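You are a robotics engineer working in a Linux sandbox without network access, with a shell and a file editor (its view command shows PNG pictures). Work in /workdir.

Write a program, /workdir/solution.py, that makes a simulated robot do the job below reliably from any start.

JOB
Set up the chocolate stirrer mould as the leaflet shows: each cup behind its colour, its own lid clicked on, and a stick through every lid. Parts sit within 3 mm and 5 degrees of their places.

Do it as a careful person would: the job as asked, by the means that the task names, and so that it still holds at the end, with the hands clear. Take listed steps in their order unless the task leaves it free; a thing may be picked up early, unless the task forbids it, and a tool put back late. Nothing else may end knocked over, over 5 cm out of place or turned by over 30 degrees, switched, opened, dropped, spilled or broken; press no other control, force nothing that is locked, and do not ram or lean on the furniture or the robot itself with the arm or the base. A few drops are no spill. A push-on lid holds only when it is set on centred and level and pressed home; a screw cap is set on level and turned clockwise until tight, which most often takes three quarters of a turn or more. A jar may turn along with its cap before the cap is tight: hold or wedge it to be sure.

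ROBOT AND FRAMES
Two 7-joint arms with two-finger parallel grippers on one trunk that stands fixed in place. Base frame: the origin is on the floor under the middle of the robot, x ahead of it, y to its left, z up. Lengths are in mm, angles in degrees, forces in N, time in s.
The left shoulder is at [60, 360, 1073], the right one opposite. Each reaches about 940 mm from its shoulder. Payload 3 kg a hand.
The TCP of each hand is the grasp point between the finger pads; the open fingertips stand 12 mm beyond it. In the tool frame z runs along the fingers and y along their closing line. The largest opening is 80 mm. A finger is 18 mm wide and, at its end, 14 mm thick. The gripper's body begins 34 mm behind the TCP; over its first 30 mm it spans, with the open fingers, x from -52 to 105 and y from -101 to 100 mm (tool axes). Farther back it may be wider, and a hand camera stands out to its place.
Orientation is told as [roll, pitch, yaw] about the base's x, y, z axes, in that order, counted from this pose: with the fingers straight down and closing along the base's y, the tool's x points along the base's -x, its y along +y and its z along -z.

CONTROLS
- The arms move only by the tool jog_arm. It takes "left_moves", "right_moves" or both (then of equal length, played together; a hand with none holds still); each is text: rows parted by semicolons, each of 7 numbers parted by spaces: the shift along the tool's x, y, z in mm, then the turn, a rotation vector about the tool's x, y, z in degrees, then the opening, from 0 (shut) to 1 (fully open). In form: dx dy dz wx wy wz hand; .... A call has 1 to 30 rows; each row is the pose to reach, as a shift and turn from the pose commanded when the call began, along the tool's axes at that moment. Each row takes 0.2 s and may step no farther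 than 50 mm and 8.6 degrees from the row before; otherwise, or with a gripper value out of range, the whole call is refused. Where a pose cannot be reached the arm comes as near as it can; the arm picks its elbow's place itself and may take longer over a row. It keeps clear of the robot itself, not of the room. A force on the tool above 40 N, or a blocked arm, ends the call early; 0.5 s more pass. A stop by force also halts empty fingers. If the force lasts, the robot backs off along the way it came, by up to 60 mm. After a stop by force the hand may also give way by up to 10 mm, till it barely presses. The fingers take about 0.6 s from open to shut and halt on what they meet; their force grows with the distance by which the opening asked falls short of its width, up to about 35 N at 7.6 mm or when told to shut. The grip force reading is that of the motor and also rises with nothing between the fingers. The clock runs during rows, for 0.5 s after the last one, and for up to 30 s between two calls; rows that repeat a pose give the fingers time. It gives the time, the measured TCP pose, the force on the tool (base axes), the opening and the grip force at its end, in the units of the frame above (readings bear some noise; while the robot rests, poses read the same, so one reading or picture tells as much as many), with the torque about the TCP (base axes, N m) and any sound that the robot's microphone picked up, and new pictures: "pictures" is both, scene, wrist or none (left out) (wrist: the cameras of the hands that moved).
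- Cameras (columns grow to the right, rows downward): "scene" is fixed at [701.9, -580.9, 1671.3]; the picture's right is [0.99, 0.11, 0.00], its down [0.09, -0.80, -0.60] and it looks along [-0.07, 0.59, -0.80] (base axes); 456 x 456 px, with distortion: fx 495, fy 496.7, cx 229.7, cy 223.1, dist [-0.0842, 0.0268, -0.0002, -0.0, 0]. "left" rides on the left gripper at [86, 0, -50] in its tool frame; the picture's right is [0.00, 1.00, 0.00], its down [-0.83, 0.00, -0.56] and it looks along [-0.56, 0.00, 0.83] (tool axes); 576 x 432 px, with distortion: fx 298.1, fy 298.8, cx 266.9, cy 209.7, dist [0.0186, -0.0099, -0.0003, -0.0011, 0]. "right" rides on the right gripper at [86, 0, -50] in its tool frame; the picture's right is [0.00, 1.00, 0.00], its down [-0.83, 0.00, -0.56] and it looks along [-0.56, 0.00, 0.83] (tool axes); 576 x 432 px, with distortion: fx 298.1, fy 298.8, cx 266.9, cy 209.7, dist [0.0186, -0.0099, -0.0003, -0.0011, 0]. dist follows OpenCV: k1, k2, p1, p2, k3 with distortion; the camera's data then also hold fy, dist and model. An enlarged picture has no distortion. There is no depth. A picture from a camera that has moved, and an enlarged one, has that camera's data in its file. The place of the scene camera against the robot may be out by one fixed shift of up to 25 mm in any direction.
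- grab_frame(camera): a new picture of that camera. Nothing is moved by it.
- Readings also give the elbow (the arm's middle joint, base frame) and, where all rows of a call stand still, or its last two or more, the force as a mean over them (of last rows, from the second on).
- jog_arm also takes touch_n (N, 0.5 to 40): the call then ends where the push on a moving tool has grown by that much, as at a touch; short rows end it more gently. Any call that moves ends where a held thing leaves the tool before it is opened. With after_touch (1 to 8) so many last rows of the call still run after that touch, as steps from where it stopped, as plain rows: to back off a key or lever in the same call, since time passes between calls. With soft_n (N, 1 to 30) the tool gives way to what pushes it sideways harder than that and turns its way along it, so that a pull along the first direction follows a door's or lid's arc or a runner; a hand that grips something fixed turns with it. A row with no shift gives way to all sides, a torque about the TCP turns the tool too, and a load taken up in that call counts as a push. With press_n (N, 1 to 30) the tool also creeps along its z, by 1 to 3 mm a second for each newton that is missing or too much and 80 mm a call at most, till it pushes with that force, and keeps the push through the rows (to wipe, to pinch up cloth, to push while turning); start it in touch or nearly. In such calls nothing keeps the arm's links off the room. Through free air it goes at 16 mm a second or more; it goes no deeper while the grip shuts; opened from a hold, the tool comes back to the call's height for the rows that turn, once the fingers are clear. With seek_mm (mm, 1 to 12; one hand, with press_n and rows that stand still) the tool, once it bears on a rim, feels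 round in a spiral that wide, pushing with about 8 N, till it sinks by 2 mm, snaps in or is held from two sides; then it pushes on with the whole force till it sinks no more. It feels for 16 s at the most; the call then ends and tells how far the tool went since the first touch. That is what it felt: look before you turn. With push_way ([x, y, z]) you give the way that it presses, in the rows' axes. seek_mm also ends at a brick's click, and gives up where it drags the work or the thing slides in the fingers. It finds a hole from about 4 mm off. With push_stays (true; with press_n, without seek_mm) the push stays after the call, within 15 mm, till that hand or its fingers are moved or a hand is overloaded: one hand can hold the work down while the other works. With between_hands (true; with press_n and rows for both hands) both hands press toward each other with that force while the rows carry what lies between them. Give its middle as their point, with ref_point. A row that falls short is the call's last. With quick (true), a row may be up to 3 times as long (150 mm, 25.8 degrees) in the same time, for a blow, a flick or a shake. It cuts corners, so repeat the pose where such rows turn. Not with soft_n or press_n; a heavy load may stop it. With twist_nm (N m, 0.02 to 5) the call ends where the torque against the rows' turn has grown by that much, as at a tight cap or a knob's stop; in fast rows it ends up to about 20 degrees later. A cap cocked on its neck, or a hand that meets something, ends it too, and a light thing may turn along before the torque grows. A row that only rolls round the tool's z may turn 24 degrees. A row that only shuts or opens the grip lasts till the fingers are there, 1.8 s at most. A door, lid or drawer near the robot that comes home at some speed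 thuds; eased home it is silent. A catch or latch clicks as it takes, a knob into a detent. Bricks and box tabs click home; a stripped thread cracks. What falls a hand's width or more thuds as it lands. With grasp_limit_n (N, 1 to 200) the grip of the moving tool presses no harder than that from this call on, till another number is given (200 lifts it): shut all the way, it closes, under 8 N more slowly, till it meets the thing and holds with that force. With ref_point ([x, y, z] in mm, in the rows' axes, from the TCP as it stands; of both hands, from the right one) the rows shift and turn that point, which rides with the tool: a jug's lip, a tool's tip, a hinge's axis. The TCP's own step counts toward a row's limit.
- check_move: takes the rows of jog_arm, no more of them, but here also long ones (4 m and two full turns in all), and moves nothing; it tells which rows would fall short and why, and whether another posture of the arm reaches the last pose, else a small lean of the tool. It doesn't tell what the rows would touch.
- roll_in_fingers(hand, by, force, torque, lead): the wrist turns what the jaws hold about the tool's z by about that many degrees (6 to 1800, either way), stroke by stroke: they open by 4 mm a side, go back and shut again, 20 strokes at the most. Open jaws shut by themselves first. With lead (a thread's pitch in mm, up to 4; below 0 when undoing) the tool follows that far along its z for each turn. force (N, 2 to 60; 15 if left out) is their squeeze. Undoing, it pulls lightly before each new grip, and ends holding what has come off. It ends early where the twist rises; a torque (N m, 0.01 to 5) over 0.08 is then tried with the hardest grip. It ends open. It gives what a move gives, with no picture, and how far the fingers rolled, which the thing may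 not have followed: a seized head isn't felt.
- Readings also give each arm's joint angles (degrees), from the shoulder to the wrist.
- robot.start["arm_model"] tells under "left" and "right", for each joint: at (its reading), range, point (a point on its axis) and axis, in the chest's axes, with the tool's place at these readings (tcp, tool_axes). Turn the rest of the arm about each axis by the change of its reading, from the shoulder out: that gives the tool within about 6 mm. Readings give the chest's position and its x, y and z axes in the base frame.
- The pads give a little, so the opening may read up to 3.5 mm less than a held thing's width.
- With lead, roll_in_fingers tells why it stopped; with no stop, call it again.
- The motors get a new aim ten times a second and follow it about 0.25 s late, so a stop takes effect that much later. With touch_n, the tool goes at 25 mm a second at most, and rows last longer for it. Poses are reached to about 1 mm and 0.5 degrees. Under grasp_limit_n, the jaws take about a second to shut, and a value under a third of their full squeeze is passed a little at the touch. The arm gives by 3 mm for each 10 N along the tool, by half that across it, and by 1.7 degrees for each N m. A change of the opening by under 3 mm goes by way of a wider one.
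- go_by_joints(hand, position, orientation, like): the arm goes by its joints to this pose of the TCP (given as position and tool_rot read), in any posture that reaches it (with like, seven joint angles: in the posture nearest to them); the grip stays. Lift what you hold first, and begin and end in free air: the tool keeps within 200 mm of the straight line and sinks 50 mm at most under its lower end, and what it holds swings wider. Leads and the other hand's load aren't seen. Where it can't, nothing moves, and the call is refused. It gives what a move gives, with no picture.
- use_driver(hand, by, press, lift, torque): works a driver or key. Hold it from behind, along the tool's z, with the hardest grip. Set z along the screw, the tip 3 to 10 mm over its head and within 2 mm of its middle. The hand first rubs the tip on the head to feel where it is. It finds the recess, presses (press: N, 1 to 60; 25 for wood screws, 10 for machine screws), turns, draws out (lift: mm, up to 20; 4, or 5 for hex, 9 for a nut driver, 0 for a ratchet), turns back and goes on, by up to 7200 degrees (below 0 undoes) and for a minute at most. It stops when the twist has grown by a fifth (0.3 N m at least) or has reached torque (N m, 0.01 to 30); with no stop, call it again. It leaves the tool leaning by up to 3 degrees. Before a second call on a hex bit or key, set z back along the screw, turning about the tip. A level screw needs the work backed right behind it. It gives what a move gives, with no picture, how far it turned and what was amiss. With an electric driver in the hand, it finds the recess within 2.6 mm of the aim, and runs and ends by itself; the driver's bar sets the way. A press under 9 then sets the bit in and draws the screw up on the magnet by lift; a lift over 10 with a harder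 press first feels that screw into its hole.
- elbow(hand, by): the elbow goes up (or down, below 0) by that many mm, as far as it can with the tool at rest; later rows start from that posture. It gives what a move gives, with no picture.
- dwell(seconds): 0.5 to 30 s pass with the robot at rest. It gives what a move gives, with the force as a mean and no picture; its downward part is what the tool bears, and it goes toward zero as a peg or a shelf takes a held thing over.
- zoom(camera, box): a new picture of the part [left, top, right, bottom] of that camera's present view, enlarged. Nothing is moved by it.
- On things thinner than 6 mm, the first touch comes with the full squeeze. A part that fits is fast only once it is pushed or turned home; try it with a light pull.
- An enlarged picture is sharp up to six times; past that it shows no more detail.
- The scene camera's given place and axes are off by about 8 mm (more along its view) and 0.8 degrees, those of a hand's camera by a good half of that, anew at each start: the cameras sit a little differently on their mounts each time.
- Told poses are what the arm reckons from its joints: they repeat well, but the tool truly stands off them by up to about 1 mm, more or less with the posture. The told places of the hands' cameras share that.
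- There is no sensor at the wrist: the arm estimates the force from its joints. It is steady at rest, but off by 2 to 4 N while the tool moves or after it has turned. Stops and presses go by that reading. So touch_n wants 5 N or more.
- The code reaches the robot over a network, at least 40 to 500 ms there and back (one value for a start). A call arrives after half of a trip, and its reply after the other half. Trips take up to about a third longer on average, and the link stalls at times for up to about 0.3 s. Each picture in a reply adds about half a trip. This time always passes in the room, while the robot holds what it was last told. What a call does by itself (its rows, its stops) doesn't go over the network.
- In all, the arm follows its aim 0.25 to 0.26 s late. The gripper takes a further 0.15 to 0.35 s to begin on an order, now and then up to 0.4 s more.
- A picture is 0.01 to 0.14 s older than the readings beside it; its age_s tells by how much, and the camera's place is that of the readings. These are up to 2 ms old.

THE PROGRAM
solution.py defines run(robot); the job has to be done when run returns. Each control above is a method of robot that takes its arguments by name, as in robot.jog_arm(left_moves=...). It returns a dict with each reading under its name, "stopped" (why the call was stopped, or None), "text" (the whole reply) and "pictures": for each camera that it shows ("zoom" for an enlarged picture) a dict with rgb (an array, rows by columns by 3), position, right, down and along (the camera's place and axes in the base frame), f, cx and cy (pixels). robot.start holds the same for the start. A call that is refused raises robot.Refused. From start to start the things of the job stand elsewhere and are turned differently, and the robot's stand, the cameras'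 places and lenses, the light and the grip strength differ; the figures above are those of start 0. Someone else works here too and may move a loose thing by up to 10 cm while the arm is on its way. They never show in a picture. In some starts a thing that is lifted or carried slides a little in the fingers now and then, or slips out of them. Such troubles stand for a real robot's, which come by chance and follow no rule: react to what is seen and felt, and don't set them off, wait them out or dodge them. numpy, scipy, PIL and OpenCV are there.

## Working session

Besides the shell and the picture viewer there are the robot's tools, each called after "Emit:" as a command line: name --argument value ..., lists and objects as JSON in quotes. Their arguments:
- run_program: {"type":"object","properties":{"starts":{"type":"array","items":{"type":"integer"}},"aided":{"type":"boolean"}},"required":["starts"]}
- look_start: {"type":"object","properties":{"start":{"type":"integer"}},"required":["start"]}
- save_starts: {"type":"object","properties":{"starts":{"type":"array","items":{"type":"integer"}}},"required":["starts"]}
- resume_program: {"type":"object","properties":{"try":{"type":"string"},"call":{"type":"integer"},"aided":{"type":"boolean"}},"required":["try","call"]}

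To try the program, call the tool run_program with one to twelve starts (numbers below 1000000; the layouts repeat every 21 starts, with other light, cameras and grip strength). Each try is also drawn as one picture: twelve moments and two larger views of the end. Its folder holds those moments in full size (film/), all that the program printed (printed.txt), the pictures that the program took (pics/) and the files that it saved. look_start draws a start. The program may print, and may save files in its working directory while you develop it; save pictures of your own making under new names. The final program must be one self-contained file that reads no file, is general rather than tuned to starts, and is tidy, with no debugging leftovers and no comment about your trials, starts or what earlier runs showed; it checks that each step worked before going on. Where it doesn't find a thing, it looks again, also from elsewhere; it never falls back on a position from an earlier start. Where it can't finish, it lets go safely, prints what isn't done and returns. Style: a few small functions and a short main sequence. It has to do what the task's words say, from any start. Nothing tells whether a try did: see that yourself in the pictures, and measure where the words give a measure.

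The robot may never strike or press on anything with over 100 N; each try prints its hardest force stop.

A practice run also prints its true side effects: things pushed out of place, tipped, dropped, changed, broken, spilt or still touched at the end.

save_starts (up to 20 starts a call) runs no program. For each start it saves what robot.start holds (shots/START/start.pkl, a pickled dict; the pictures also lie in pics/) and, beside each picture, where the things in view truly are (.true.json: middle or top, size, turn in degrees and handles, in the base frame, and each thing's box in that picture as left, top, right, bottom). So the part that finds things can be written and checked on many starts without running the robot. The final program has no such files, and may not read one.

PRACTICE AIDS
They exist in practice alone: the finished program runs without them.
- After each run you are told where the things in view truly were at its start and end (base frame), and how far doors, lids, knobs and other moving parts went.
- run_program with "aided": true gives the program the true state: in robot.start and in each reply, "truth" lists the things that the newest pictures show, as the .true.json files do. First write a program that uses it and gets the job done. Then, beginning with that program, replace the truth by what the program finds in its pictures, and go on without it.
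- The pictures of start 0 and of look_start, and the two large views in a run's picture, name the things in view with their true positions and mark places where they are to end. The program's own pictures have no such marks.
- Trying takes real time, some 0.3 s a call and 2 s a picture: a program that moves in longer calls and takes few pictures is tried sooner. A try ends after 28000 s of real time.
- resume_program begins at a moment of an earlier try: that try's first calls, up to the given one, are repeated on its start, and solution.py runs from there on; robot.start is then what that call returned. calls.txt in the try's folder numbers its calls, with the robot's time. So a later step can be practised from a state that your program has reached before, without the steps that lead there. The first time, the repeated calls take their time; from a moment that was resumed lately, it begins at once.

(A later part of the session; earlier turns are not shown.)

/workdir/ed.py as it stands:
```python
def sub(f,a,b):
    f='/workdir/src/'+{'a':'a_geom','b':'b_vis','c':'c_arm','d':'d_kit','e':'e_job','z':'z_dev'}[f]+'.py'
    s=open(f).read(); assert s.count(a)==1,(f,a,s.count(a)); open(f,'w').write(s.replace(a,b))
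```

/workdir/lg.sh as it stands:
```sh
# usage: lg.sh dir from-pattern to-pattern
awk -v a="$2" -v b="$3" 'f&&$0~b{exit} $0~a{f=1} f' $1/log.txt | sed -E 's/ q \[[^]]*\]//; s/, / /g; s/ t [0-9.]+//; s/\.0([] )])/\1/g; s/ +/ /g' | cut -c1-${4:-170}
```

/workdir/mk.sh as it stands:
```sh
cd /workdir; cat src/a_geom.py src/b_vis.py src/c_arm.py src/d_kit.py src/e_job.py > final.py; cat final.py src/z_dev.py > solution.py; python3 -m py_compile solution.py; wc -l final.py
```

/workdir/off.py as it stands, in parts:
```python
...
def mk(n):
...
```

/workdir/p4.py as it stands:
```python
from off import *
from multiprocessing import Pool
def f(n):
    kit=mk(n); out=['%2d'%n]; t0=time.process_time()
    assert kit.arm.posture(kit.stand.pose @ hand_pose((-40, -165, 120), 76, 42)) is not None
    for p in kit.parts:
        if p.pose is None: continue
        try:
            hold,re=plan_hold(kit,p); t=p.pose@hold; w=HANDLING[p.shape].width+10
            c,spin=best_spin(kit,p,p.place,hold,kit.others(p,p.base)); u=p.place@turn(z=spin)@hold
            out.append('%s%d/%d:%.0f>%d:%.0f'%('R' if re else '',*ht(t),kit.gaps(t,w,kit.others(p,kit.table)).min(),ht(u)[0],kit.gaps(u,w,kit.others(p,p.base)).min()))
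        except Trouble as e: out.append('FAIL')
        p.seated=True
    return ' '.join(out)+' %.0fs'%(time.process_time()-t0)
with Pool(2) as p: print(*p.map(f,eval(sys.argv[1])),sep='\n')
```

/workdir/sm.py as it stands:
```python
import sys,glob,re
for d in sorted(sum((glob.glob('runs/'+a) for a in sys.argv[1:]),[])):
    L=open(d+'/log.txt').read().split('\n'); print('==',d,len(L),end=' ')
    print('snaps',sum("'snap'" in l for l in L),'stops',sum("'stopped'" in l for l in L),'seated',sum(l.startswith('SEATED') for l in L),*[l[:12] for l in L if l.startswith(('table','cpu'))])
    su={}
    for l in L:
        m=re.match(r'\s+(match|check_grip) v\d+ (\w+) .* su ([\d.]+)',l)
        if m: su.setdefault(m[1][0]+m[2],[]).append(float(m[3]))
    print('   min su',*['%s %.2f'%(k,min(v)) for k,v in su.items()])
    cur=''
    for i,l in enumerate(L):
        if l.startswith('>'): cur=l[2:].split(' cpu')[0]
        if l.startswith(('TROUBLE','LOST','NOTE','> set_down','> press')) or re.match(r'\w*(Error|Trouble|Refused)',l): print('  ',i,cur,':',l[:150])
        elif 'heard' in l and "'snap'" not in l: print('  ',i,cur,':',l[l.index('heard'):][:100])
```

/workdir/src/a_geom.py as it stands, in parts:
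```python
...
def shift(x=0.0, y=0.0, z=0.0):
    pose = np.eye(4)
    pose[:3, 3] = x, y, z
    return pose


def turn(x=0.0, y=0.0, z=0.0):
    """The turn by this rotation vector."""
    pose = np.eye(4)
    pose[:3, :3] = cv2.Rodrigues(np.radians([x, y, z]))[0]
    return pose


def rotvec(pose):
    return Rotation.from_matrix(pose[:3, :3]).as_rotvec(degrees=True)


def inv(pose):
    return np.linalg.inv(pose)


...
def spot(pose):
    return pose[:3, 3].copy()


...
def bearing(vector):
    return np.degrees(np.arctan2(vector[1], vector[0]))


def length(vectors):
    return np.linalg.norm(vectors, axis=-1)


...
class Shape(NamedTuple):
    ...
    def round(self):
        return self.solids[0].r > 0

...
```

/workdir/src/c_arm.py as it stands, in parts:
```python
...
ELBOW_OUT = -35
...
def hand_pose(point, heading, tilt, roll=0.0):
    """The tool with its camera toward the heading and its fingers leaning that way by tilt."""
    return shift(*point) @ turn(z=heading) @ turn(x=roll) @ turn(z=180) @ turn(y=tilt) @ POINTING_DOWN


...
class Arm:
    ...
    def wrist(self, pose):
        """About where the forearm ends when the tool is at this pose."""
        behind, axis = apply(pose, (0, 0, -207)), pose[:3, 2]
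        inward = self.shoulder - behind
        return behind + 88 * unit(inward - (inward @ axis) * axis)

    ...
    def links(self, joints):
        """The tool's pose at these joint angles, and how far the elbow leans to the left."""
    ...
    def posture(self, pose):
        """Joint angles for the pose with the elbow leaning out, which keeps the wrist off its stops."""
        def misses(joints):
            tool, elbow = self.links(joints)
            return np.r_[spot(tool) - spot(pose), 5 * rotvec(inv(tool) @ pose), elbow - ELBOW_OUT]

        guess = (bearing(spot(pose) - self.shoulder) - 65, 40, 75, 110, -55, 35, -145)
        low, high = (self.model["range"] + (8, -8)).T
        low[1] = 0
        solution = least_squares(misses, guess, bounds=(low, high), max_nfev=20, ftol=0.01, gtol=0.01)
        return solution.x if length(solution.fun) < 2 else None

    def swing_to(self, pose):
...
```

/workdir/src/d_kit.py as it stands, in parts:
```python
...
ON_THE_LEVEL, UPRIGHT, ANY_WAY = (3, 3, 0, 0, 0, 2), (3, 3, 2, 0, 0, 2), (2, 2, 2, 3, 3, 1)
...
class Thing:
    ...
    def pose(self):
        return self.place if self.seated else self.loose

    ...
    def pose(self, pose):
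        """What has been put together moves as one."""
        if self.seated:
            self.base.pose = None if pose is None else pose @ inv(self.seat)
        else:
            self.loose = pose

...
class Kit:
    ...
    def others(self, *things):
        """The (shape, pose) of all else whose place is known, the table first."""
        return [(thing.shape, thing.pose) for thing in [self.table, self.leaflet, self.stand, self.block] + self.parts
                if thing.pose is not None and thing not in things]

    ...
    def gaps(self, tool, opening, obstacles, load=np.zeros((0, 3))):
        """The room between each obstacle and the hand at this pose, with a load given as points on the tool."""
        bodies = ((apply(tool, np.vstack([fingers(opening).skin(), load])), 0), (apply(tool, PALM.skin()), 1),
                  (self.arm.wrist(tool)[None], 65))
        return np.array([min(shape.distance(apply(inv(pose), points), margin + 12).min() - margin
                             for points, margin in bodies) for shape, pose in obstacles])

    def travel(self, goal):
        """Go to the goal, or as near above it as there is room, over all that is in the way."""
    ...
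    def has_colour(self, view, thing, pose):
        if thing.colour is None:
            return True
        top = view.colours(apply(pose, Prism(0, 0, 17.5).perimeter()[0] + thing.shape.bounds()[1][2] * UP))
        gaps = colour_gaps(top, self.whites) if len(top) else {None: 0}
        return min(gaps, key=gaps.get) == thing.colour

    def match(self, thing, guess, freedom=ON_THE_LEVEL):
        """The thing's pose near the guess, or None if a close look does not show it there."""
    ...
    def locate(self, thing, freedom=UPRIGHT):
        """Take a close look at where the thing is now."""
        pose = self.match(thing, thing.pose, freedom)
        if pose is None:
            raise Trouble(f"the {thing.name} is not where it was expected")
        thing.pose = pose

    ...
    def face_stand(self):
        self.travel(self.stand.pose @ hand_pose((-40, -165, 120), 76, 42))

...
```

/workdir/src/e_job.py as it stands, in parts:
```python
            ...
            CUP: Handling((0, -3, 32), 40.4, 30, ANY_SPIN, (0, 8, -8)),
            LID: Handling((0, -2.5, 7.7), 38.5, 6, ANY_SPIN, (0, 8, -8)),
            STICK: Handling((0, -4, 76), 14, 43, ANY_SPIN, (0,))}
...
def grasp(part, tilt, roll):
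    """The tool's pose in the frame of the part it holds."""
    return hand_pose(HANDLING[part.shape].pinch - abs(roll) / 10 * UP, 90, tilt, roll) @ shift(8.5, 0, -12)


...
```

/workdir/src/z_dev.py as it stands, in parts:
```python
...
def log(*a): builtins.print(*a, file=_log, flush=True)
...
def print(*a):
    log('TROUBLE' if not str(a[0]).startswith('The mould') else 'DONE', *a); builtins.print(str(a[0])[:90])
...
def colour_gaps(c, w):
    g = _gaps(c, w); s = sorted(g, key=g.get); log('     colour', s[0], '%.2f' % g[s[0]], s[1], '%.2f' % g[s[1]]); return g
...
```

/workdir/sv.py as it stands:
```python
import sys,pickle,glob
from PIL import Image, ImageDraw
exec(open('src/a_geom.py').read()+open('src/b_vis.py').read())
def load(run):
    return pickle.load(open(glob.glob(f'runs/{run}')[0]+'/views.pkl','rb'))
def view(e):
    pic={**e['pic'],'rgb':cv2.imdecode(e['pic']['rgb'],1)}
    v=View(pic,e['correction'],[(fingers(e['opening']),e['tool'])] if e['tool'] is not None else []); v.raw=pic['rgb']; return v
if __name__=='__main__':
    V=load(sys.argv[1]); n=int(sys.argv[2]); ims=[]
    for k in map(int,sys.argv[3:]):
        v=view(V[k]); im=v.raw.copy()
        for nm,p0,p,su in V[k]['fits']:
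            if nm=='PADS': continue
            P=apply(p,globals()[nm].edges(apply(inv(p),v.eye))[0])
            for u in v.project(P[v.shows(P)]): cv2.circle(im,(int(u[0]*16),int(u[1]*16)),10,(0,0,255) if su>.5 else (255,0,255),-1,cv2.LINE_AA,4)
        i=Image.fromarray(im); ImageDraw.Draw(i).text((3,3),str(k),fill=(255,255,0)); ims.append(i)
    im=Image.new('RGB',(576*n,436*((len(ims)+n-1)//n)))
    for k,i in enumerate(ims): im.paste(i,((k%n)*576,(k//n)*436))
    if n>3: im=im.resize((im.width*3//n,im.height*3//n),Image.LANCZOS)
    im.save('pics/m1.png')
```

```bash
cd /workdir && python3 - <<'EOF'
from ed import sub
sub('e','TILTS = (20, 15, 25, 30, 10, 35, 40, 45)','TILTS = sorted(range(8, 45, 3), key=lambda tilt: abs(tilt - 20))')
sub('c','max(stretch - 680, 0) ** 2 / 60','max(stretch - 680, 0) ** 2 / 100')
sub('c','stretch > 712','stretch > 714')
EOF
cat > p5.py <<'EOF'
from off import *
for n in (18,5):
    kit=mk(n)
    lid=max(kit.lids,key=lambda l:l.pose[0,3])
    for p in [kit.plate]+kit.cups: p.seated=True
    for roll in (0,8):
      for t in (32,38,44):
        for h in (35,38,41,44,47):
            tool=shift(*spot(lid.pose))@turn(z=h-90)@grasp(lid,t,roll)
            g=kit.gaps(tool,48.5,kit.others(lid)); q=kit.arm.posture(tool)
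            print(n,roll,t,h,'%.1f'%g[1:].min(),g[1:].argmin(),round(length(kit.arm.wrist(tool)-kit.arm.shoulder)),q if q is None else q[[1,3,6]],end=' | ')
        print()
EOF
python3 p5.py
```

```text
18 0 32 35 -3.9 3 724 None | 18 0 32 38 -0.7 3 725 None | 18 0 32 41 0.6 3 727 None | 18 0 32 44 1.8 3 728 None | 18 0 32 47 5.1 3 731 None | 
18 0 38 35 -2.2 3 712 [  78.5   41.8 -194.4] | 18 0 38 38 -1.4 3 713 [  79.    40.5 -200.4] | 18 0 38 41 1.5 3 715 None | 18 0 38 44 3.8 3 717 None | 18 0 38 47 5.4 3 719 None | 
18 0 44 35 -3.9 3 703 [  76.7   49.8 -194.5] | 18 0 44 38 0.7 3 704 [  76.9   49.5 -201. ] | 18 0 44 41 2.1 3 706 None | 18 0 44 44 4.7 3 708 None | 18 0 44 47 8.1 10 710 None | 
18 8 32 35 4.1 3 730 None | 18 8 32 38 6.4 3 733 None | 18 8 32 41 8.1 3 735 None | 18 8 32 44 11.1 3 738 None | 18 8 32 47 12.0 0 742 None | 
18 8 38 35 3.7 3 717 [  80.9   35.9 -201. ] | 18 8 38 38 5.8 3 720 None | 18 8 38 41 9.3 3 723 None | 18 8 38 44 11.1 3 726 None | 18 8 38 47 12.0 0 729 None | 
18 8 44 35 3.7 3 707 None | 18 8 44 38 6.8 3 710 None | 18 8 44 41 8.5 10 712 None | 18 8 44 44 9.4 10 715 None | 18 8 44 47 11.0 10 719 None | 
5 0 32 35 -5.4 3 694 [  71.    55.6 -192.9] | 5 0 32 38 -5.4 3 696 [  71.2   54.9 -198.3] | 5 0 32 41 -5.4 3 698 None | 5 0 32 44 -3.9 3 700 None | 5 0 32 47 -3.9 3 702 None | 
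5 0 38 35 -4.9 3 683 [  69.9   61.9 -193.2] | 5 0 38 38 -4.6 3 685 [  70.    61.4 -200. ] | 5 0 38 41 -4.6 3 687 None | 5 0 38 44 -4.6 3 689 None | 5 0 38 47 -4.6 3 692 None | 
5 0 44 35 -5.6 1 674 [  69.8   66.1 -195.1] | 5 0 44 38 -5.6 1 676 None | 5 0 44 41 -5.5 3 678 None | 5 0 44 44 -4.5 3 680 None | 5 0 44 47 -3.9 3 683 None | 
5 8 32 35 -1.3 4 702 [  72.5   51.5 -200.5] | 5 8 32 38 -1.5 4 705 None | 5 8 32 41 -1.8 4 708 None | 5 8 32 44 -2.4 4 711 None | 5 8 32 47 -0.8 3 715 None | 
5 8 38 35 -4.3 3 690 None | 5 8 38 38 -4.3 3 692 None | 5 8 38 41 -4.3 3 696 None | 5 8 38 44 -3.3 3 699 None | 5 8 38 47 -0.3 3 703 None | 
5 8 44 35 -5.4 3 679 None | 5 8 44 38 -5.4 3 682 None | 5 8 44 41 -5.4 3 685 None | 5 8 44 44 -2.3 3 689 None | 5 8 44 47 -1.8 3 692 None | 
```

```bash
cd /workdir && python3 - <<'EOF'
from ed import sub
sub('e','(0, -2.5, 7.7)','(0, -2, 7.7)')
sub('c','''        def misses(joints):
            tool, elbow = self.links(joints)
            return np.r_[spot(tool) - spot(pose), 5 * rotvec(inv(tool) @ pose), elbow - ELBOW_OUT]

        guess = (bearing(spot(pose) - self.shoulder) - 65, 40, 75, 110, -55, 35, -145)
''','''        def misses(joints, wanted):
            tool, elbow = self.links(joints)
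            return np.r_[spot(tool) - spot(pose), 5 * rotvec(inv(tool) @ pose), elbow - wanted]

        guess = (bearing(spot(pose) - self.shoulder) - 50, 48, 60, 100, -55, 38, -145)
''')
sub('c','''        solution = least_squares(misses, guess, bounds=(low, high), max_nfev=20, ftol=0.01, gtol=0.01)
        return solution.x if length(solution.fun) < 2 else None
''','''        for elbow in (ELBOW_OUT, ELBOW_OUT - 22):
            solution = least_squares(misses, guess, bounds=(low, high), max_nfev=20, ftol=0.01, args=(elbow,))
            if length(solution.fun) < 2:
                return solution.x
        return None
''')
EOF
sh mk.sh; python3 p4.py 0,5,7,15,18,13
```

```text
1017 final.py
 0 45/14:8>51:12 31/20:12>6:8 16/20:12>-9:8 41/20:12>-9:8 23/20:12>-9:8 6/20:12>12:8 11/20:12>-9:8 R6/36:6>-12:6 8/20:12>-9:8 39/20:12>21:12 42/20:12>24:12 39/20:12>27:12 42/20:12>30:12 25s
 5 51/14:9>47:12 41/20:12>2:8 16/20:12>-13:8 38/20:12>-13:8 26/20:12>-13:8 6/20:12>8:8 12/20:12>-13:8 R12/24:3>-16:7 11/20:11>-13:8 37/20:11>20:12 43/20:12>23:12 40/20:11>26:12 43/20:12>32:12 29s
 7 47/14:8>43:12 37/20:12>-2:8 21/20:12>-17:8 43/20:12>-17:8 28/20:12>-17:8 6/20:12>4:8 17/20:12>-17:8 R4/27:8>-20:7 15/20:12>-17:8 41/20:12>22:12 44/20:12>25:12 41/20:12>28:12 44/20:12>31:12 29s
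15 48/14:8>49:12 66/23:8>4:9 24/20:12>-11:8 46/20:12>-11:8 29/20:12>-11:8 12/23:12>10:8 19/23:12>-11:8 48/38:9>-2:8 13/20:12>-11:8 45/23:12>25:12 48/20:12>31:12 45/20:12>34:12 48/20:12>37:12 27s
18 45/17:5>40:12 40/32:12>1:8 23/35:12>-14:8 46/35:12>-14:8 30/35:12>-14:8 11/32:12>1:8 19/35:12>-11:7 R38/45:7>-23:6 19/35:12>-11:7 40/29:9>25:12 46/26:12>28:12 43/26:9>31:12 46/23:12>37:12 25s
13 45/14:8>41:12 31/20:9>-4:8 18/20:12>-19:8 36/20:12>-19:8 24/20:12>-19:8 4/20:12>2:8 12/20:12>-19:8 10/32:9>-13:8 8/20:12>-19:8 38/20:12>20:12 41/20:12>23:12 38/20:12>26:12 41/20:12>29:12 28s
```

Emit:
run_program --starts '[0]' --aided true

```text
start 0: the program ran to its end; ended at 703 s after 505 calls; force stops 0; side effects: none; picture: runs/014_start0/film.png
truly, at the start (base frame, mm): mould stand middle [764.0, -36.0, 878.0], turned -39.0 degrees; four-hole plate middle [688.0, -90.0, 855.0], turned -45.0 degrees; brown mould cup middle [594.0, -127.0, 869.0], turned -37.0 degrees; wooden stirrer stick middle [596.0, 115.0, 901.0], turned -54.0 degrees; cream mould cup middle [502.0, 25.0, 869.0], turned -70.0 degrees; wooden stirrer stick middle [624.0, 76.0, 901.0], turned -54.0 degrees; orange mould cup middle [657.0, -173.0, 869.0], turned -32.0 degrees; wooden stirrer stick middle [560.0, 89.0, 901.0], turned -54.0 degrees; green mould cup middle [558.0, -61.0, 869.0], turned -38.0 degrees; wooden stirrer stick middle [589.0, 50.0, 901.0], turned -54.0 degrees; brown mould lid middle [823.0, -250.0, 857.0], turned -61.0 degrees; cream mould lid middle [931.0, -148.0, 857.0], turned -54.0 degrees; orange mould lid middle [715.0, -220.0, 857.0], turned -61.0 degrees; green mould lid middle [751.0, -281.0, 857.0], turned -6.0 degrees; stick block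 middle [592.0, 82.0, 864.0], turned -54.0 degrees; leaflet middle [838.0, 112.0, 983.0], turned -45.0 degrees
truly, at the end (base frame, mm): mould stand middle [764.0, -36.0, 878.0], turned -39.0 degrees; four-hole plate middle [764.0, -36.0, 895.0], turned -39.0 degrees; brown mould cup middle [709.0, 10.0, 889.0], turned -73.0 degrees; wooden stirrer stick middle [821.0, -81.0, 919.0], turned -76.0 degrees; cream mould cup middle [746.0, -20.0, 889.0], turned -119.0 degrees; wooden stirrer stick middle [745.0, -20.0, 919.0], turned -67.0 degrees; orange mould cup middle [783.0, -51.0, 889.0], turned -55.0 degrees; wooden stirrer stick middle [783.0, -51.0, 919.0], turned -73.0 degrees; green mould cup middle [821.0, -81.0, 889.0], turned -61.0 degrees; wooden stirrer stick middle [708.0, 10.0, 919.0], turned -60.0 degrees; brown mould lid middle [709.0, 10.0, 910.0], turned -80.0 degrees; cream mould lid middle [746.0, -20.0, 910.0], turned -75.0 degrees; orange mould lid middle [783.0, -51.0, 910.0], turned -79.0 degrees; green mould lid middle [821.0, -81.0, 910.0], turned 0.0 degrees; stick block middle [592.0, 82.0, 864.0], turned -54.0 degrees; leaflet middle [838.0, 112.0, 983.0], turned -45.0 degrees
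Setback: the stick for the brown lid does not sit in its place
Not in place: green lid, stick for the green lid, stick for the orange lid, stick for the
```

```bash
cd /workdir && python3 sm.py '014*'; grep -E "^HOME" runs/014_start0/log.txt | uniq; grep colour runs/014_start0/log.txt | awk '{k=$2; d=$5-$3; if(!(k in m)||d<m[k]){m[k]=d;l[k]=$0}} END{for(k in l)print l[k]}'; sh lg.sh runs/014_start0 "> inspect" "zzz" | grep -v colour
```

```text
== runs/014_start0 674 snaps 4 stops 0 seated 0 cpu 94.92233
   min su mPLATE 0.54 mBLOCK 0.88 mCUP 0.80 mLID 0.78 mSTICK 0.00 mSTAND 0.81 cPLATE 0.89 cCUP 0.87 cLID 0.93 cSTICK 0.88
   641 let_go : TROUBLE Setback: the stick for the brown lid does not sit in its place
   669 inspect : TROUBLE Not in place: green lid, stick for the green lid, stick for the orange lid, stick for the cream lid, stick for the brown lid
HOME plate [-0.5  0.2  0.3] lean 0.4
HOME green cup [-0.2 -0.9  0.5] lean 0.2
HOME orange cup [-0.4 -0.2  0.4] lean 0.4
HOME cream cup [-0.4 -0.4  0.5] lean 0.3
HOME brown cup [-0.2  0.7 -0.1] lean 1.5
HOME green lid [0.8 0.7 2.2] lean 4.2
HOME orange lid [-0.3 -0.5 -0.5] lean 0.3
HOME cream lid [0.9 1.1 2.6] lean 4.2
HOME brown lid [-0.1  0.3  0.4] lean 3.1
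HOME stick for the green lid [ 0.5  1.5 -2.4] lean 0.7
HOME stick for the orange lid [ 0.2  0.9 -0.2] lean 0.4
HOME stick for the cream lid [-0.2 -0.1 -0.3] lean 0.8
HOME stick for the brown lid [0.1 1.6 3. ] lean 0.3
HOME stick for the brown lid [-0.4  0.9 -1.1] lean 0.3
HOME orange lid [-0.2  0.1  0. ] lean 1.2
HOME cream lid [-0.8  0.6 -0.1] lean 1.1
HOME brown lid [-0.2  0.6 -0.2] lean 1.2
     colour orange 0.30 brown 0.40
     colour brown 0.29 cream 0.42
     colour cream 0.24 brown 0.31
     colour green 0.12 cream 0.48
> inspect cpu 93
 #494 jog [628.6 -140.2 969.6] [0 42.1 -143.1] F [0.3 -1.2 -0.6] op 20.8 
 match v125 PLATE [763.7 -35.6 889.1] d [0.8 1.5 0.1] lean 0 su 0.89/0.89 n2
 match v126 LID [819.6 -81.1 902.4] d [ 0.1 -0. 0.1] lean 0.2 su 1.00/1.00 n2
 match v127 LID [782.1 -50.6 902.3] d [-0.1 0.2 0. ] lean 1.2 su 0.97/0.97 n2
 match v128 LID [744.8 -19.4 902.2] d [-0.2 1. -0.1] lean 1.1 su 0.98/0.93 n2
 match v129 LID [708.1 10.4 902.1] d [ 0.2 0.6 -0.2] lean 1.2 su 0.99/0.99 n2
 match v130 STICK [819.5 -81.1 873.3] d [0. 0. 0.] lean 0 su 0.00/0.00 n2
 match v131 STICK [782.3 -50.8 873.3] d [0. 0. 0.] lean 0 su 0.00/0.00 n2
 match v132 STICK [745. -20.5 873.3] d [0. 0. 0.] lean 0 su 0.00/0.00 n2
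 match v133 STICK [707.8 9.8 873.3] d [0. 0. 0.] lean 0 su 0.00/0.00 n2
HOME orange lid [-0.2 0.1 0. ] lean 1.2
HOME cream lid [-0.8 0.6 -0.1] lean 1.1
HOME brown lid [-0.2 0.6 -0.2] lean 1.2
TROUBLE Not in place: green lid stick for the green lid stick for the orange lid stick for the cream lid stick for the brown lid
> withdraw cpu 95
 #505 jog [619.7 -89.2 1190.2] [-0.1 34.1 -155] F [1.4 0.2 -2.1] op 20.8 
cpu 94.922332879
```

```bash
cd /workdir && sh lg.sh runs/014_start0 "Setback" "> inspect" 250 | grep -v colour; grep -m1 "('stand" runs/014_start0/log.txt | cut -c1-100; grep -A1 -E "colour (cream 0.2|orange 0.[23]|brown 0.2)" runs/014_start0/log.txt | grep -v '^--' | cut -c1-60 | paste - - | head -20; python3 sv.py '014*' 3 116 117 125 126 130 133
```

```text
TROUBLE Setback: the stick for the brown lid does not sit in its place
> survey cpu 86
 #486 jog [668.2 -12.7 1079.5] [-0.4 20.2 -150.1] F [0.1 -0.9 -1.1] op 20.8 
 #487 jog [619.7 -90.3 1189.8] [-0.1 33.8 -155.2] F [-0.7 -0.4 0.3] op 20.8 
 match v121 PLATE [763. -36.2 884.9] d [ 0.1 -0.2 0. ] lean 0 su 0.54/0.54 n2
 match v122 BLOCK [591. 80.8 849. ] d [ 0. -0. 0.] lean 0 su 0.99/0.99 n2
 match v123 STICK [707.3 9.3 872.1] d [-0.6 -1.2 0. ] lean 0.3 su 0.68/0.68 n2
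 match v124 PLATE [762.9 -37.2 889. ] d [ 0.3 -1.4 0. ] lean 0 su 0.80/0.80 n2
 [('stand' [763 -37 849]) ('leaflet' [762 40 849]) ('stick for the brown lid' [707 9 872])]
HOME stick for the brown lid [-0.4 0.9 -1.1] lean 0.3
HOME stick for the brown lid [-0.4 0.9 -1.1] lean 0.3
   [('stand', [763, -37, 849]), ('leaflet', [762, 41, 849]), ('plate', [687, -91, 849]), ('brown cup
     colour orange 0.27 cream 0.44	     colour brown 0.07 cream 0.45
     colour orange 0.27 cream 0.44	     colour brown 0.07 cream 0.45
     colour orange 0.30 brown 0.40	     colour cream 0.22 brown 0.39
     colour brown 0.29 cream 0.42	> pick plate cpu 26
     colour cream 0.24 brown 0.31	    match v74 LID [ 931.8 -147.3  850.1] d [0.5 0.1 0.5] lea
```

View /workdir/pics/m1.png

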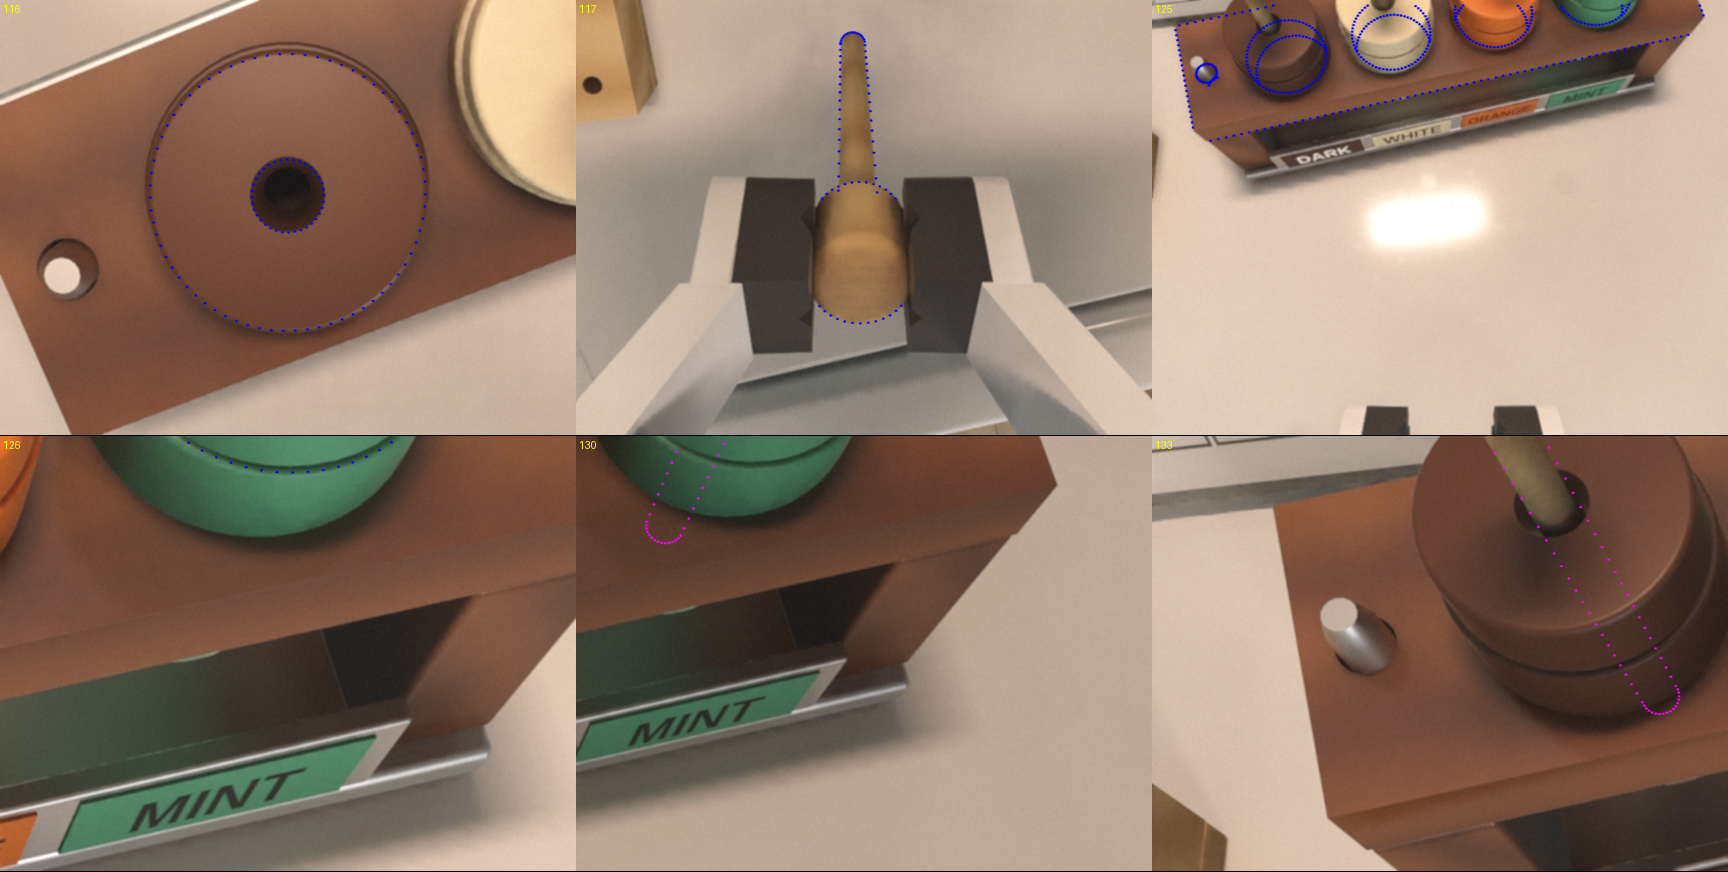

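```bash
cd /workdir && python3 - <<'EOF'
from ed import sub
sub('d','ON_THE_LEVEL, UPRIGHT, ANY_WAY = (3, 3, 0, 0, 0, 2), (3, 3, 2, 0, 0, 2), (2, 2, 2, 3, 3, 1)','ON_THE_LEVEL = (3, 3, 0, 0, 0, 2)')
sub('d','def locate(self, thing, freedom=UPRIGHT):','def locate(self, thing):')
sub('d','pose = self.match(thing, thing.pose, freedom)','pose = self.match(thing, thing.pose)')
sub('d','def has_colour(self, view, thing, pose):','def has_colour(self, view, thing, pose, slack=0.0):')
sub('d','''        gaps = colour_gaps(top, self.whites) if len(top) else {None: 0}
        return min(gaps, key=gaps.get) == thing.colour
''','''        gaps = colour_gaps(top, self.whites) if len(top) else None
        return gaps is not None and gaps[thing.colour] <= min(gaps.values()) + slack
''')
sub('d','support > 0.6 and self.has_colour(view, thing, pose)','support > 0.6 and self.has_colour(view, thing, pose, 0.2)')
sub('d','''    def face_stand(self):
        self.travel(self.stand.pose @ hand_pose((-40, -165, 120), 76, 42))

''','')
sub('d','        self.face_stand()\n','        self.travel(self.stand.pose @ hand_pose((-22, -160, 130), 82, 45))\n')
sub('e','    kit.face_stand()\n','    kit.travel(kit.stand.pose @ hand_pose((-25, -120, 230), 78, 34))\n')
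sub('e','kit.locate(part, ANY_WAY)','kit.locate(part)')
sub('e','kit.locate(lid, ANY_WAY)','kit.locate(lid)')
sub('e','part.place, ANY_WAY)','part.place)')
sub('z',"if name == 'survey': log('  ',","if name == 'survey': log('table %.1f' % a[0].table.pose[2, 3]); log('  ',")
EOF
sed -i "s/l.startswith('SEATED')/l.startswith('DONE')/; s/'seated'/'done'/" sm.py; sh mk.sh
```

```text
1014 final.py
```

Emit:
run_program --starts '[5,18,7,3]' --aided true

```text
start 5: the program ran to its end; ended at 739 s after 506 calls; force stops 0; side effects: none; picture: runs/015_start5/film.png
truly, at the start (base frame, mm): mould stand middle [766.0, -21.0, 878.0], turned -43.0 degrees; four-hole plate middle [689.0, -78.0, 855.0], turned 141.0 degrees; brown mould cup middle [606.0, -107.0, 869.0], turned -49.0 degrees; wooden stirrer stick middle [607.0, 140.0, 901.0], turned -44.0 degrees; cream mould cup middle [567.0, 43.0, 869.0], turned 140.0 degrees; wooden stirrer stick middle [642.0, 107.0, 901.0], turned -44.0 degrees; orange mould cup middle [650.0, -180.0, 869.0], turned -44.0 degrees; wooden stirrer stick middle [577.0, 109.0, 901.0], turned -44.0 degrees; green mould cup middle [502.0, 20.0, 869.0], turned -55.0 degrees; wooden stirrer stick middle [611.0, 75.0, 901.0], turned -44.0 degrees; brown mould lid middle [842.0, -225.0, 857.0], turned -43.0 degrees; cream mould lid middle [901.0, -132.0, 857.0], turned -45.0 degrees; orange mould lid middle [719.0, -230.0, 857.0], turned 129.0 degrees; green mould lid middle [775.0, -301.0, 857.0], turned -84.0 degrees; stick block middle [609.0, 108.0, 864.0], turned -44.0 degrees; leaflet middle [871.0, 93.0, 983.0], turned -45.0 degrees
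truly, at the end (base frame, mm): mould stand middle [766.0, -21.0, 878.0], turned -43.0 degrees; four-hole plate middle [767.0, -21.0, 895.0], turned 137.0 degrees; brown mould cup middle [714.0, 29.0, 889.0], turned -94.0 degrees; wooden stirrer stick middle [819.0, -71.0, 919.0], turned -68.0 degrees; cream mould cup middle [750.0, -4.0, 889.0], turned 87.0 degrees; wooden stirrer stick middle [750.0, -4.0, 919.0], turned -57.0 degrees; orange mould cup middle [784.0, -38.0, 889.0], turned -73.0 degrees; wooden stirrer stick middle [784.0, -38.0, 919.0], turned -64.0 degrees; green mould cup middle [820.0, -71.0, 889.0], turned -89.0 degrees; wooden stirrer stick middle [714.0, 29.0, 919.0], turned -48.0 degrees; brown mould lid middle [714.0, 29.0, 910.0], turned -73.0 degrees; cream mould lid middle [750.0, -4.0, 910.0], turned -84.0 degrees; orange mould lid middle [784.0, -38.0, 910.0], turned 104.0 degrees; green mould lid middle [820.0, -71.0, 910.0], turned -79.0 degrees; stick block middle [609.0, 108.0, 864.0], turned -44.0 degrees; leaflet middle [871.0, 93.0, 983.0], turned -45.0 degrees
Setback: the stand is not where it was expected
The mould is set up.

start 18: the program ran to its end; ended at 383 s after 296 calls; force stops 0; side effects: none; picture: runs/015_start18/film.png
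truly, at the start (base frame, mm): mould stand middle [793.0, 77.0, 878.0], turned -50.0 degrees; four-hole plate middle [723.0, 16.0, 855.0], turned -45.0 degrees; brown mould cup middle [642.0, -13.0, 869.0], turned -57.0 degrees; wooden stirrer stick middle [596.0, 199.0, 901.0], turned -17.0 degrees; cream mould cup middle [530.0, 128.0, 869.0], turned -35.0 degrees; wooden stirrer stick middle [642.0, 185.0, 901.0], turned -17.0 degrees; orange mould cup middle [705.0, -71.0, 869.0], turned 89.0 degrees; wooden stirrer stick middle [583.0, 157.0, 901.0], turned -17.0 degrees; green mould cup middle [573.0, 69.0, 869.0], turned -41.0 degrees; wooden stirrer stick middle [629.0, 143.0, 901.0], turned -17.0 degrees; brown mould lid middle [821.0, -107.0, 857.0], turned -56.0 degrees; cream mould lid middle [916.0, -74.0, 857.0], turned -16.0 degrees; orange mould lid middle [744.0, -136.0, 857.0], turned 109.0 degrees; green mould lid middle [834.0, -189.0, 857.0], turned -43.0 degrees; stick block middle [612.0, 171.0, 864.0], turned -17.0 degrees; leaflet middle [908.0, 180.0, 983.0], turned -45.0 degrees
truly, at the end (base frame, mm): mould stand middle [793.0, 77.0, 878.0], turned -50.0 degrees; four-hole plate middle [793.0, 77.0, 895.0], turned -50.0 degrees; brown mould cup middle [746.0, 131.0, 889.0], turned -101.0 degrees; wooden stirrer stick middle [596.0, 199.0, 901.0], turned -17.0 degrees; cream mould cup middle [778.0, 94.0, 889.0], turned -93.0 degrees; wooden stirrer stick middle [642.0, 185.0, 901.0], turned -17.0 degrees; orange mould cup middle [808.0, 58.0, 889.0], turned 52.0 degrees; wooden stirrer stick middle [583.0, 157.0, 901.0], turned -17.0 degrees; green mould cup middle [839.0, 22.0, 889.0], turned -71.0 degrees; wooden stirrer stick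 middle [629.0, 143.0, 901.0], turned -17.0 degrees; brown mould lid middle [821.0, -107.0, 857.0], turned -56.0 degrees; cream mould lid middle [916.0, -74.0, 857.0], turned -16.0 degrees; orange mould lid middle [808.0, 58.0, 910.0], turned 78.0 degrees; green mould lid middle [839.0, 22.0, 910.0], turned -62.0 degrees; stick block middle [612.0, 171.0, 864.0], turned -17.0 degrees
Setback: the arm fell short of a pose
Setback: the arm fell short of a pose
Setback: the arm fell short of a pose
Setback: the arm fell short of a pose
Setback: the arm fell short of a pose
Setback: the arm fell short of a pose
Giving up: a step failed again and again
Not in place: orange lid, cream lid, brown lid, stick for the green lid, stick for the ora

start 7: the program ran to its end; ended at 697 s after 508 calls; force stops 0; side effects: none; picture: runs/015_start7/film.png
truly, at the start (base frame, mm): mould stand middle [753.0, -5.0, 878.0], turned -47.0 degrees; four-hole plate middle [666.0, -46.0, 855.0], turned -43.0 degrees; brown mould cup middle [583.0, -77.0, 869.0], turned -44.0 degrees; wooden stirrer stick middle [601.0, 171.0, 901.0], turned -61.0 degrees; cream mould cup middle [467.0, 34.0, 869.0], turned -107.0 degrees; wooden stirrer stick middle [624.0, 129.0, 901.0], turned -61.0 degrees; orange mould cup middle [640.0, -126.0, 869.0], turned -48.0 degrees; wooden stirrer stick middle [562.0, 149.0, 901.0], turned -61.0 degrees; green mould cup middle [523.0, -18.0, 869.0], turned -29.0 degrees; wooden stirrer stick middle [586.0, 107.0, 901.0], turned -61.0 degrees; brown mould lid middle [793.0, -180.0, 857.0], turned -51.0 degrees; cream mould lid middle [899.0, -123.0, 857.0], turned -38.0 degrees; orange mould lid middle [686.0, -174.0, 857.0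], turned -49.0 degrees; green mould lid middle [745.0, -272.0, 857.0], turned 168.0 degrees; leaflet middle [816.0, 148.0, 983.0], turned -46.0 degrees; stick block middle [593.0, 139.0, 864.0], turned -61.0 degrees
truly, at the end (base frame, mm): mould stand middle [753.0, -5.0, 878.0], turned -47.0 degrees; four-hole plate middle [754.0, -5.0, 895.0], turned -46.0 degrees; brown mould cup middle [705.0, 47.0, 889.0], turned -88.0 degrees; wooden stirrer stick middle [804.0, -57.0, 919.0], turned -85.0 degrees; cream mould cup middle [738.0, 13.0, 889.0], turned -170.0 degrees; wooden stirrer stick middle [738.0, 13.0, 919.0], turned -74.0 degrees; orange mould cup middle [770.0, -23.0, 889.0], turned -87.0 degrees; wooden stirrer stick middle [769.0, -24.0, 919.0], turned -74.0 degrees; green mould cup middle [804.0, -57.0, 889.0], turned -66.0 degrees; wooden stirrer stick middle [706.0, 47.0, 919.0], turned -68.0 degrees; brown mould lid middle [705.0, 47.0, 910.0], turned -83.0 degrees; cream mould lid middle [738.0, 13.0, 910.0], turned -64.0 degrees; orange mould lid middle [770.0, -23.0, 910.0], turned -83.0 degrees; green mould lid middle [804.0, -57.0, 910.0], turned 166.0 degrees; leaflet middle [816.0, 148.0, 983.0], turned -46.0 degrees; stick block middle [593.0, 140.0, 864.0], turned -61.0 degrees
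Not in place: stick for the orange lid

start 3: the program ran to its end; ended at 763 s after 483 calls; force stops 0; side effects: none; picture: runs/015_start3/film.png
truly, at the start (base frame, mm): mould stand middle [757.0, 43.0, 878.0], turned -49.0 degrees; four-hole plate middle [688.0, -19.0, 855.0], turned -45.0 degrees; brown mould cup middle [579.0, -57.0, 869.0], turned -46.0 degrees; wooden stirrer stick middle [608.0, 205.0, 901.0], turned -34.0 degrees; cream mould cup middle [467.0, 63.0, 869.0], turned -42.0 degrees; wooden stirrer stick middle [648.0, 178.0, 901.0], turned -34.0 degrees; orange mould cup middle [665.0, -96.0, 869.0], turned -111.0 degrees; wooden stirrer stick middle [584.0, 169.0, 901.0], turned -34.0 degrees; green mould cup middle [550.0, 122.0, 869.0], turned -33.0 degrees; wooden stirrer stick middle [624.0, 142.0, 901.0], turned -34.0 degrees; brown mould lid middle [899.0, -142.0, 857.0], turned -42.0 degrees; cream mould lid middle [812.0, -131.0, 857.0], turned -83.0 degrees; orange mould lid middle [733.0, -156.0, 857.0], turned -39.0 degrees; green mould lid middle [777.0, -225.0, 857.0], turned -30.0 degrees; stick block middle [616.0, 173.0, 864.0], turned -34.0 degrees; leaflet middle [882.0, 145.0, 983.0], turned -46.0 degrees
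truly, at the end (base frame, mm): mould stand middle [757.0, 43.0, 878.0], turned -49.0 degrees; four-hole plate middle [758.0, 44.0, 895.0], turned -49.0 degrees; brown mould cup middle [712.0, 97.0, 889.0], turned -94.0 degrees; wooden stirrer stick middle [806.0, -10.0, 919.0], turned -54.0 degrees; cream mould cup middle [743.0, 62.0, 889.0], turned -100.0 degrees; wooden stirrer stick middle [743.0, 62.0, 919.0], turned -43.0 degrees; orange mould cup middle [773.0, 26.0, 889.0], turned -152.0 degrees; wooden stirrer stick middle [774.0, 27.0, 919.0], turned -51.0 degrees; green mould cup middle [806.0, -10.0, 889.0], turned -81.0 degrees; wooden stirrer stick middle [712.0, 97.0, 919.0], turned -40.0 degrees; brown mould lid middle [712.0, 97.0, 910.0], turned -87.0 degrees; cream mould lid middle [743.0, 62.0, 910.0], turned -115.0 degrees; orange mould lid middle [773.0, 26.0, 910.0], turned -77.0 degrees; green mould lid middle [806.0, -10.0, 910.0], turned -40.0 degrees; stick block middle [616.0, 174.0, 864.0], turned -34.0 degrees; leaflet middle [882.0, 145.0, 983.0], turned -46.0 degrees
Setback: the plate is not where it was expected
The mould is set up.
```

```bash
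cd /workdir && python3 sm.py '015*'
```

```text
== runs/015_start18 390 snaps 2 stops 0 done 0 table 849.1 cpu 58.64279
   min su mPLATE 0.82 mBLOCK 0.88 mCUP 0.88 mLID 0.74 mSTICK 0.80 mSTAND 0.84 cPLATE 0.92 cCUP 0.93 cLID 0.84
   325 press_home orange lid : > press_home orange lid cpu 58
   366 press_home orange lid : TROUBLE Setback: the arm fell short of a pose
   371 survey : TROUBLE Setback: the arm fell short of a pose
   374 survey : TROUBLE Setback: the arm fell short of a pose
   377 survey : TROUBLE Setback: the arm fell short of a pose
   380 survey : TROUBLE Setback: the arm fell short of a pose
   383 survey : TROUBLE Setback: the arm fell short of a pose
   384 survey : TROUBLE Giving up: a step failed again and again
   385 survey : TROUBLE Not in place: orange lid, cream lid, brown lid, stick for the green lid, stick for the orange lid, stick for the cream lid, stick for the brow
== runs/015_start3 673 snaps 4 stops 0 done 1 table 849.1 table 849.1 cpu 102.1409
   min su mPLATE 0.59 mBLOCK 0.93 mCUP 0.32 mLID 0.91 mSTICK 0.61 mSTAND 0.87 cPLATE 0.90 cCUP 0.75 cLID 0.92 cSTICK 0.86
   79 pick plate : TROUBLE Setback: the plate is not where it was expected
== runs/015_start5 696 snaps 4 stops 0 done 1 table 849.6 table 849.6 cpu 99.34187
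   min su mPLATE 0.81 mBLOCK 0.89 mCUP 0.62 mLID 0.73 mSTICK 0.67 mSTAND 0.60 cPLATE 0.85 cCUP 0.79 cLID 0.93 cSTICK 0.91
   75 put stand : TROUBLE Setback: the stand is not where it was expected
== runs/015_start7 681 snaps 4 stops 0 done 0 table 849.5 cpu 94.18460
   min su mPLATE 0.87 mBLOCK 0.86 mCUP 0.26 mLID 0.76 mSTICK 0.61 mSTAND 0.78 cPLATE 0.92 cCUP 0.93 cLID 0.97 cSTICK 0.92
   676 inspect : TROUBLE Not in place: stick for the orange lid
```

```bash
cd /workdir && sed -n '300,375p' runs/015_start18/log.txt | grep -v colour | sed -E 's/, / /g; s/ t [0-9.]+//; s/\.0([] )])/\1/g; s/ +/ /g' | cut -c1-190 | awk 'NR<30 || NR>52'
```

```text
 #226 jog [742.3 -137.7 881.5] [-0.3 35.2 -162.1] F [1.5 0.7 -0.6] op 37.8 q [-19 44 35 103 -80 14 -122] 
 TRUTH orange lid [(744 -136 868 0 0)]
 TRUTH orange lid [(744 -136 867 0 0)]
 check_grip v68 LID [ 744.7 -137. 859.6] d [ 0.2 -0.1 0.3] lean 0.5 su 0.99/0.99 n1
> put orange cup cpu 56
 #229 jog [763.4 68.9 948.8] [-0.3 34.9 166.2] F [0.7 0.2 -2.5] op 37.8 q [14 54 35 68 -69 55 -98] 
 TRUTH orange lid [(765 69 935 0 0)]
 match v69 CUP [809.7 55.9 869.1] d [-0.1 -1.6 0. ] lean 0 su 1.00/1.00 n2
 check_grip v70 LID [765.9 67.3 927.2] d [ 0.2 -0.9 -0. ] lean 0.4 su 0.99/0.99 n1
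 #233 jog [807.4 57.8 938.9] [-0.8 34.7 166] F [-0.4 2.5 -2.3] op 37.8 q [15 62 34 55 -67 55 -105] 
 TRUTH orange lid [(809 58 925 0 1)]
 check_grip v71 LID [807.6 57. 914.7] d [-2.2 0.6 -2.6] lean 4.1 su 0.84/0.69 n14
 #236 jog [808.2 57.3 934.8] [-0.1 38.7 167.2] F [0.8 0 -1.8] op 37.8 q [16 61 31 58 -71 52 -102] 
 TRUTH orange lid [(811 57 921 0 3)]
 #238 jog [807 58 926.2] [-0.4 39.1 166.4] F [0.2 1.8 -0.4] op 37.8 q [16 62 31 58 -71 52 -100] {'touch_n': 10} 
 TRUTH orange cup [(810 58 889 0 0)]
 TRUTH orange lid [(810 58 913 0 4)]
> let_go cpu 58
 #239 jog [807.2 57 926.3] [-0.4 39 166.4] F [1 1.4 -0.4] op 45.8 q [16 62 31 58 -71 52 -100] 
 TRUTH orange lid [(809 58 911 0 0)]
 #240 jog [806.9 57.8 951.3] [-0.4 39 166.4] F [2.1 1.9 0.5] op 45.8 q [16 60 31 58 -70 53 -101] 
 #241 jog [763.5 67.5 966.8] [-0.4 39 166.4] F [-0.8 1.5 0.2] op 45.8 q [14 52 34 71 -72 54 -95] 
 match v72 LID [810.2 56.3 902.3] d [0.5 0.4 0. ] lean 0 su 0.74/0.74 n2
HOME orange lid [0. 0.6 0. ] lean 0.0
> press_home orange lid cpu 58
 #244 jog [763.5 67.5 966.7] [-0.4 39 166.4] F [-1.7 1.9 -1.1] op 0 q [14 52 34 71 -72 54 -95] 
 #245 jog [810 58.4 940.3] [0.2 16.1 -142.4] F [0.1 1.8 0.2] op 0 q [17 77 48 25 -47 69 -182] {'heard': 'snap'}
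 TRUTH orange lid [(810 58 910 0 0)]
 #246 jog [809.7 58.8 939.4] [0.2 16.1 -141.9] F [0.9 1 2.6] op 0 q [17 77 48 26 -47 69 -182] 
 #272 jog [808.8 56.9 931.2] [0.1 15.4 -140] F [1.7 0.9 7.4] op 0 q [21 74 28 26 -26 67 -187] 
 TRUTH orange cup [(808 59 889 0 0)]
 TRUTH orange lid [(808 59 910 0 0)]
 #274 jog [808.8 56.8 931.2] [0.1 15.4 -140] F [-0.7 -0.3 8.2] op 0 q [21 74 29 27 -26 67 -187] 
 #276 jog [808.6 56.7 931.2] [0.1 15.4 -140] F [-2.8 0.7 7.5] op 0 q [21 74 29 27 -26 67 -187] 
 #278 jog [808.7 56.7 931.2] [0.1 15.4 -140] F [-1.9 1.9 5.9] op 0 q [21 74 29 27 -26 67 -187] 
 #280 jog [808.7 56.7 931.2] [0.1 15.4 -140] F [-2.2 1.5 6.3] op 0 q [21 74 29 27 -26 67 -187] 
 #282 jog [808.6 56.4 931.2] [0.1 15.3 -139.9] F [-2.6 1.9 6.8] op 0 q [20 74 29 28 -26 66 -187] 
 TRUTH orange cup [(808 58 889 0 0)]
 TRUTH orange lid [(808 58 910 0 0)]
 #284 jog [809.4 56.3 931.1] [0.2 15.5 -139.9] F [0.6 -1.8 14.1] op 0 q [22 75 27 24 -24 67 -188] {'touch_n': 32} 
 TRUTH orange cup [(809 59 889 0 0)]
 TRUTH orange lid [(809 59 910 0 0)]
TROUBLE Setback: the arm fell short of a pose
> survey cpu 58
 #286 jog [806.6 56 958] [0.2 15.1 -139.9] F [-1.2 -1.1 1.3] op 0 q [22 72 25 26 -22 69 -188] 
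 TRUTH orange cup [(808 58 889 0 0)]
 TRUTH orange lid [(808 58 910 0 0)]
TROUBLE Setback: the arm fell short of a pose
> survey cpu 58
 #288 jog [804.4 54.5 982.3] [0.2 15.1 -139.9] F [0.8 -1 1.4] op 0 q [23 70 22 27 -19 71 -188] 
TROUBLE Setback: the arm fell short of a pose
```

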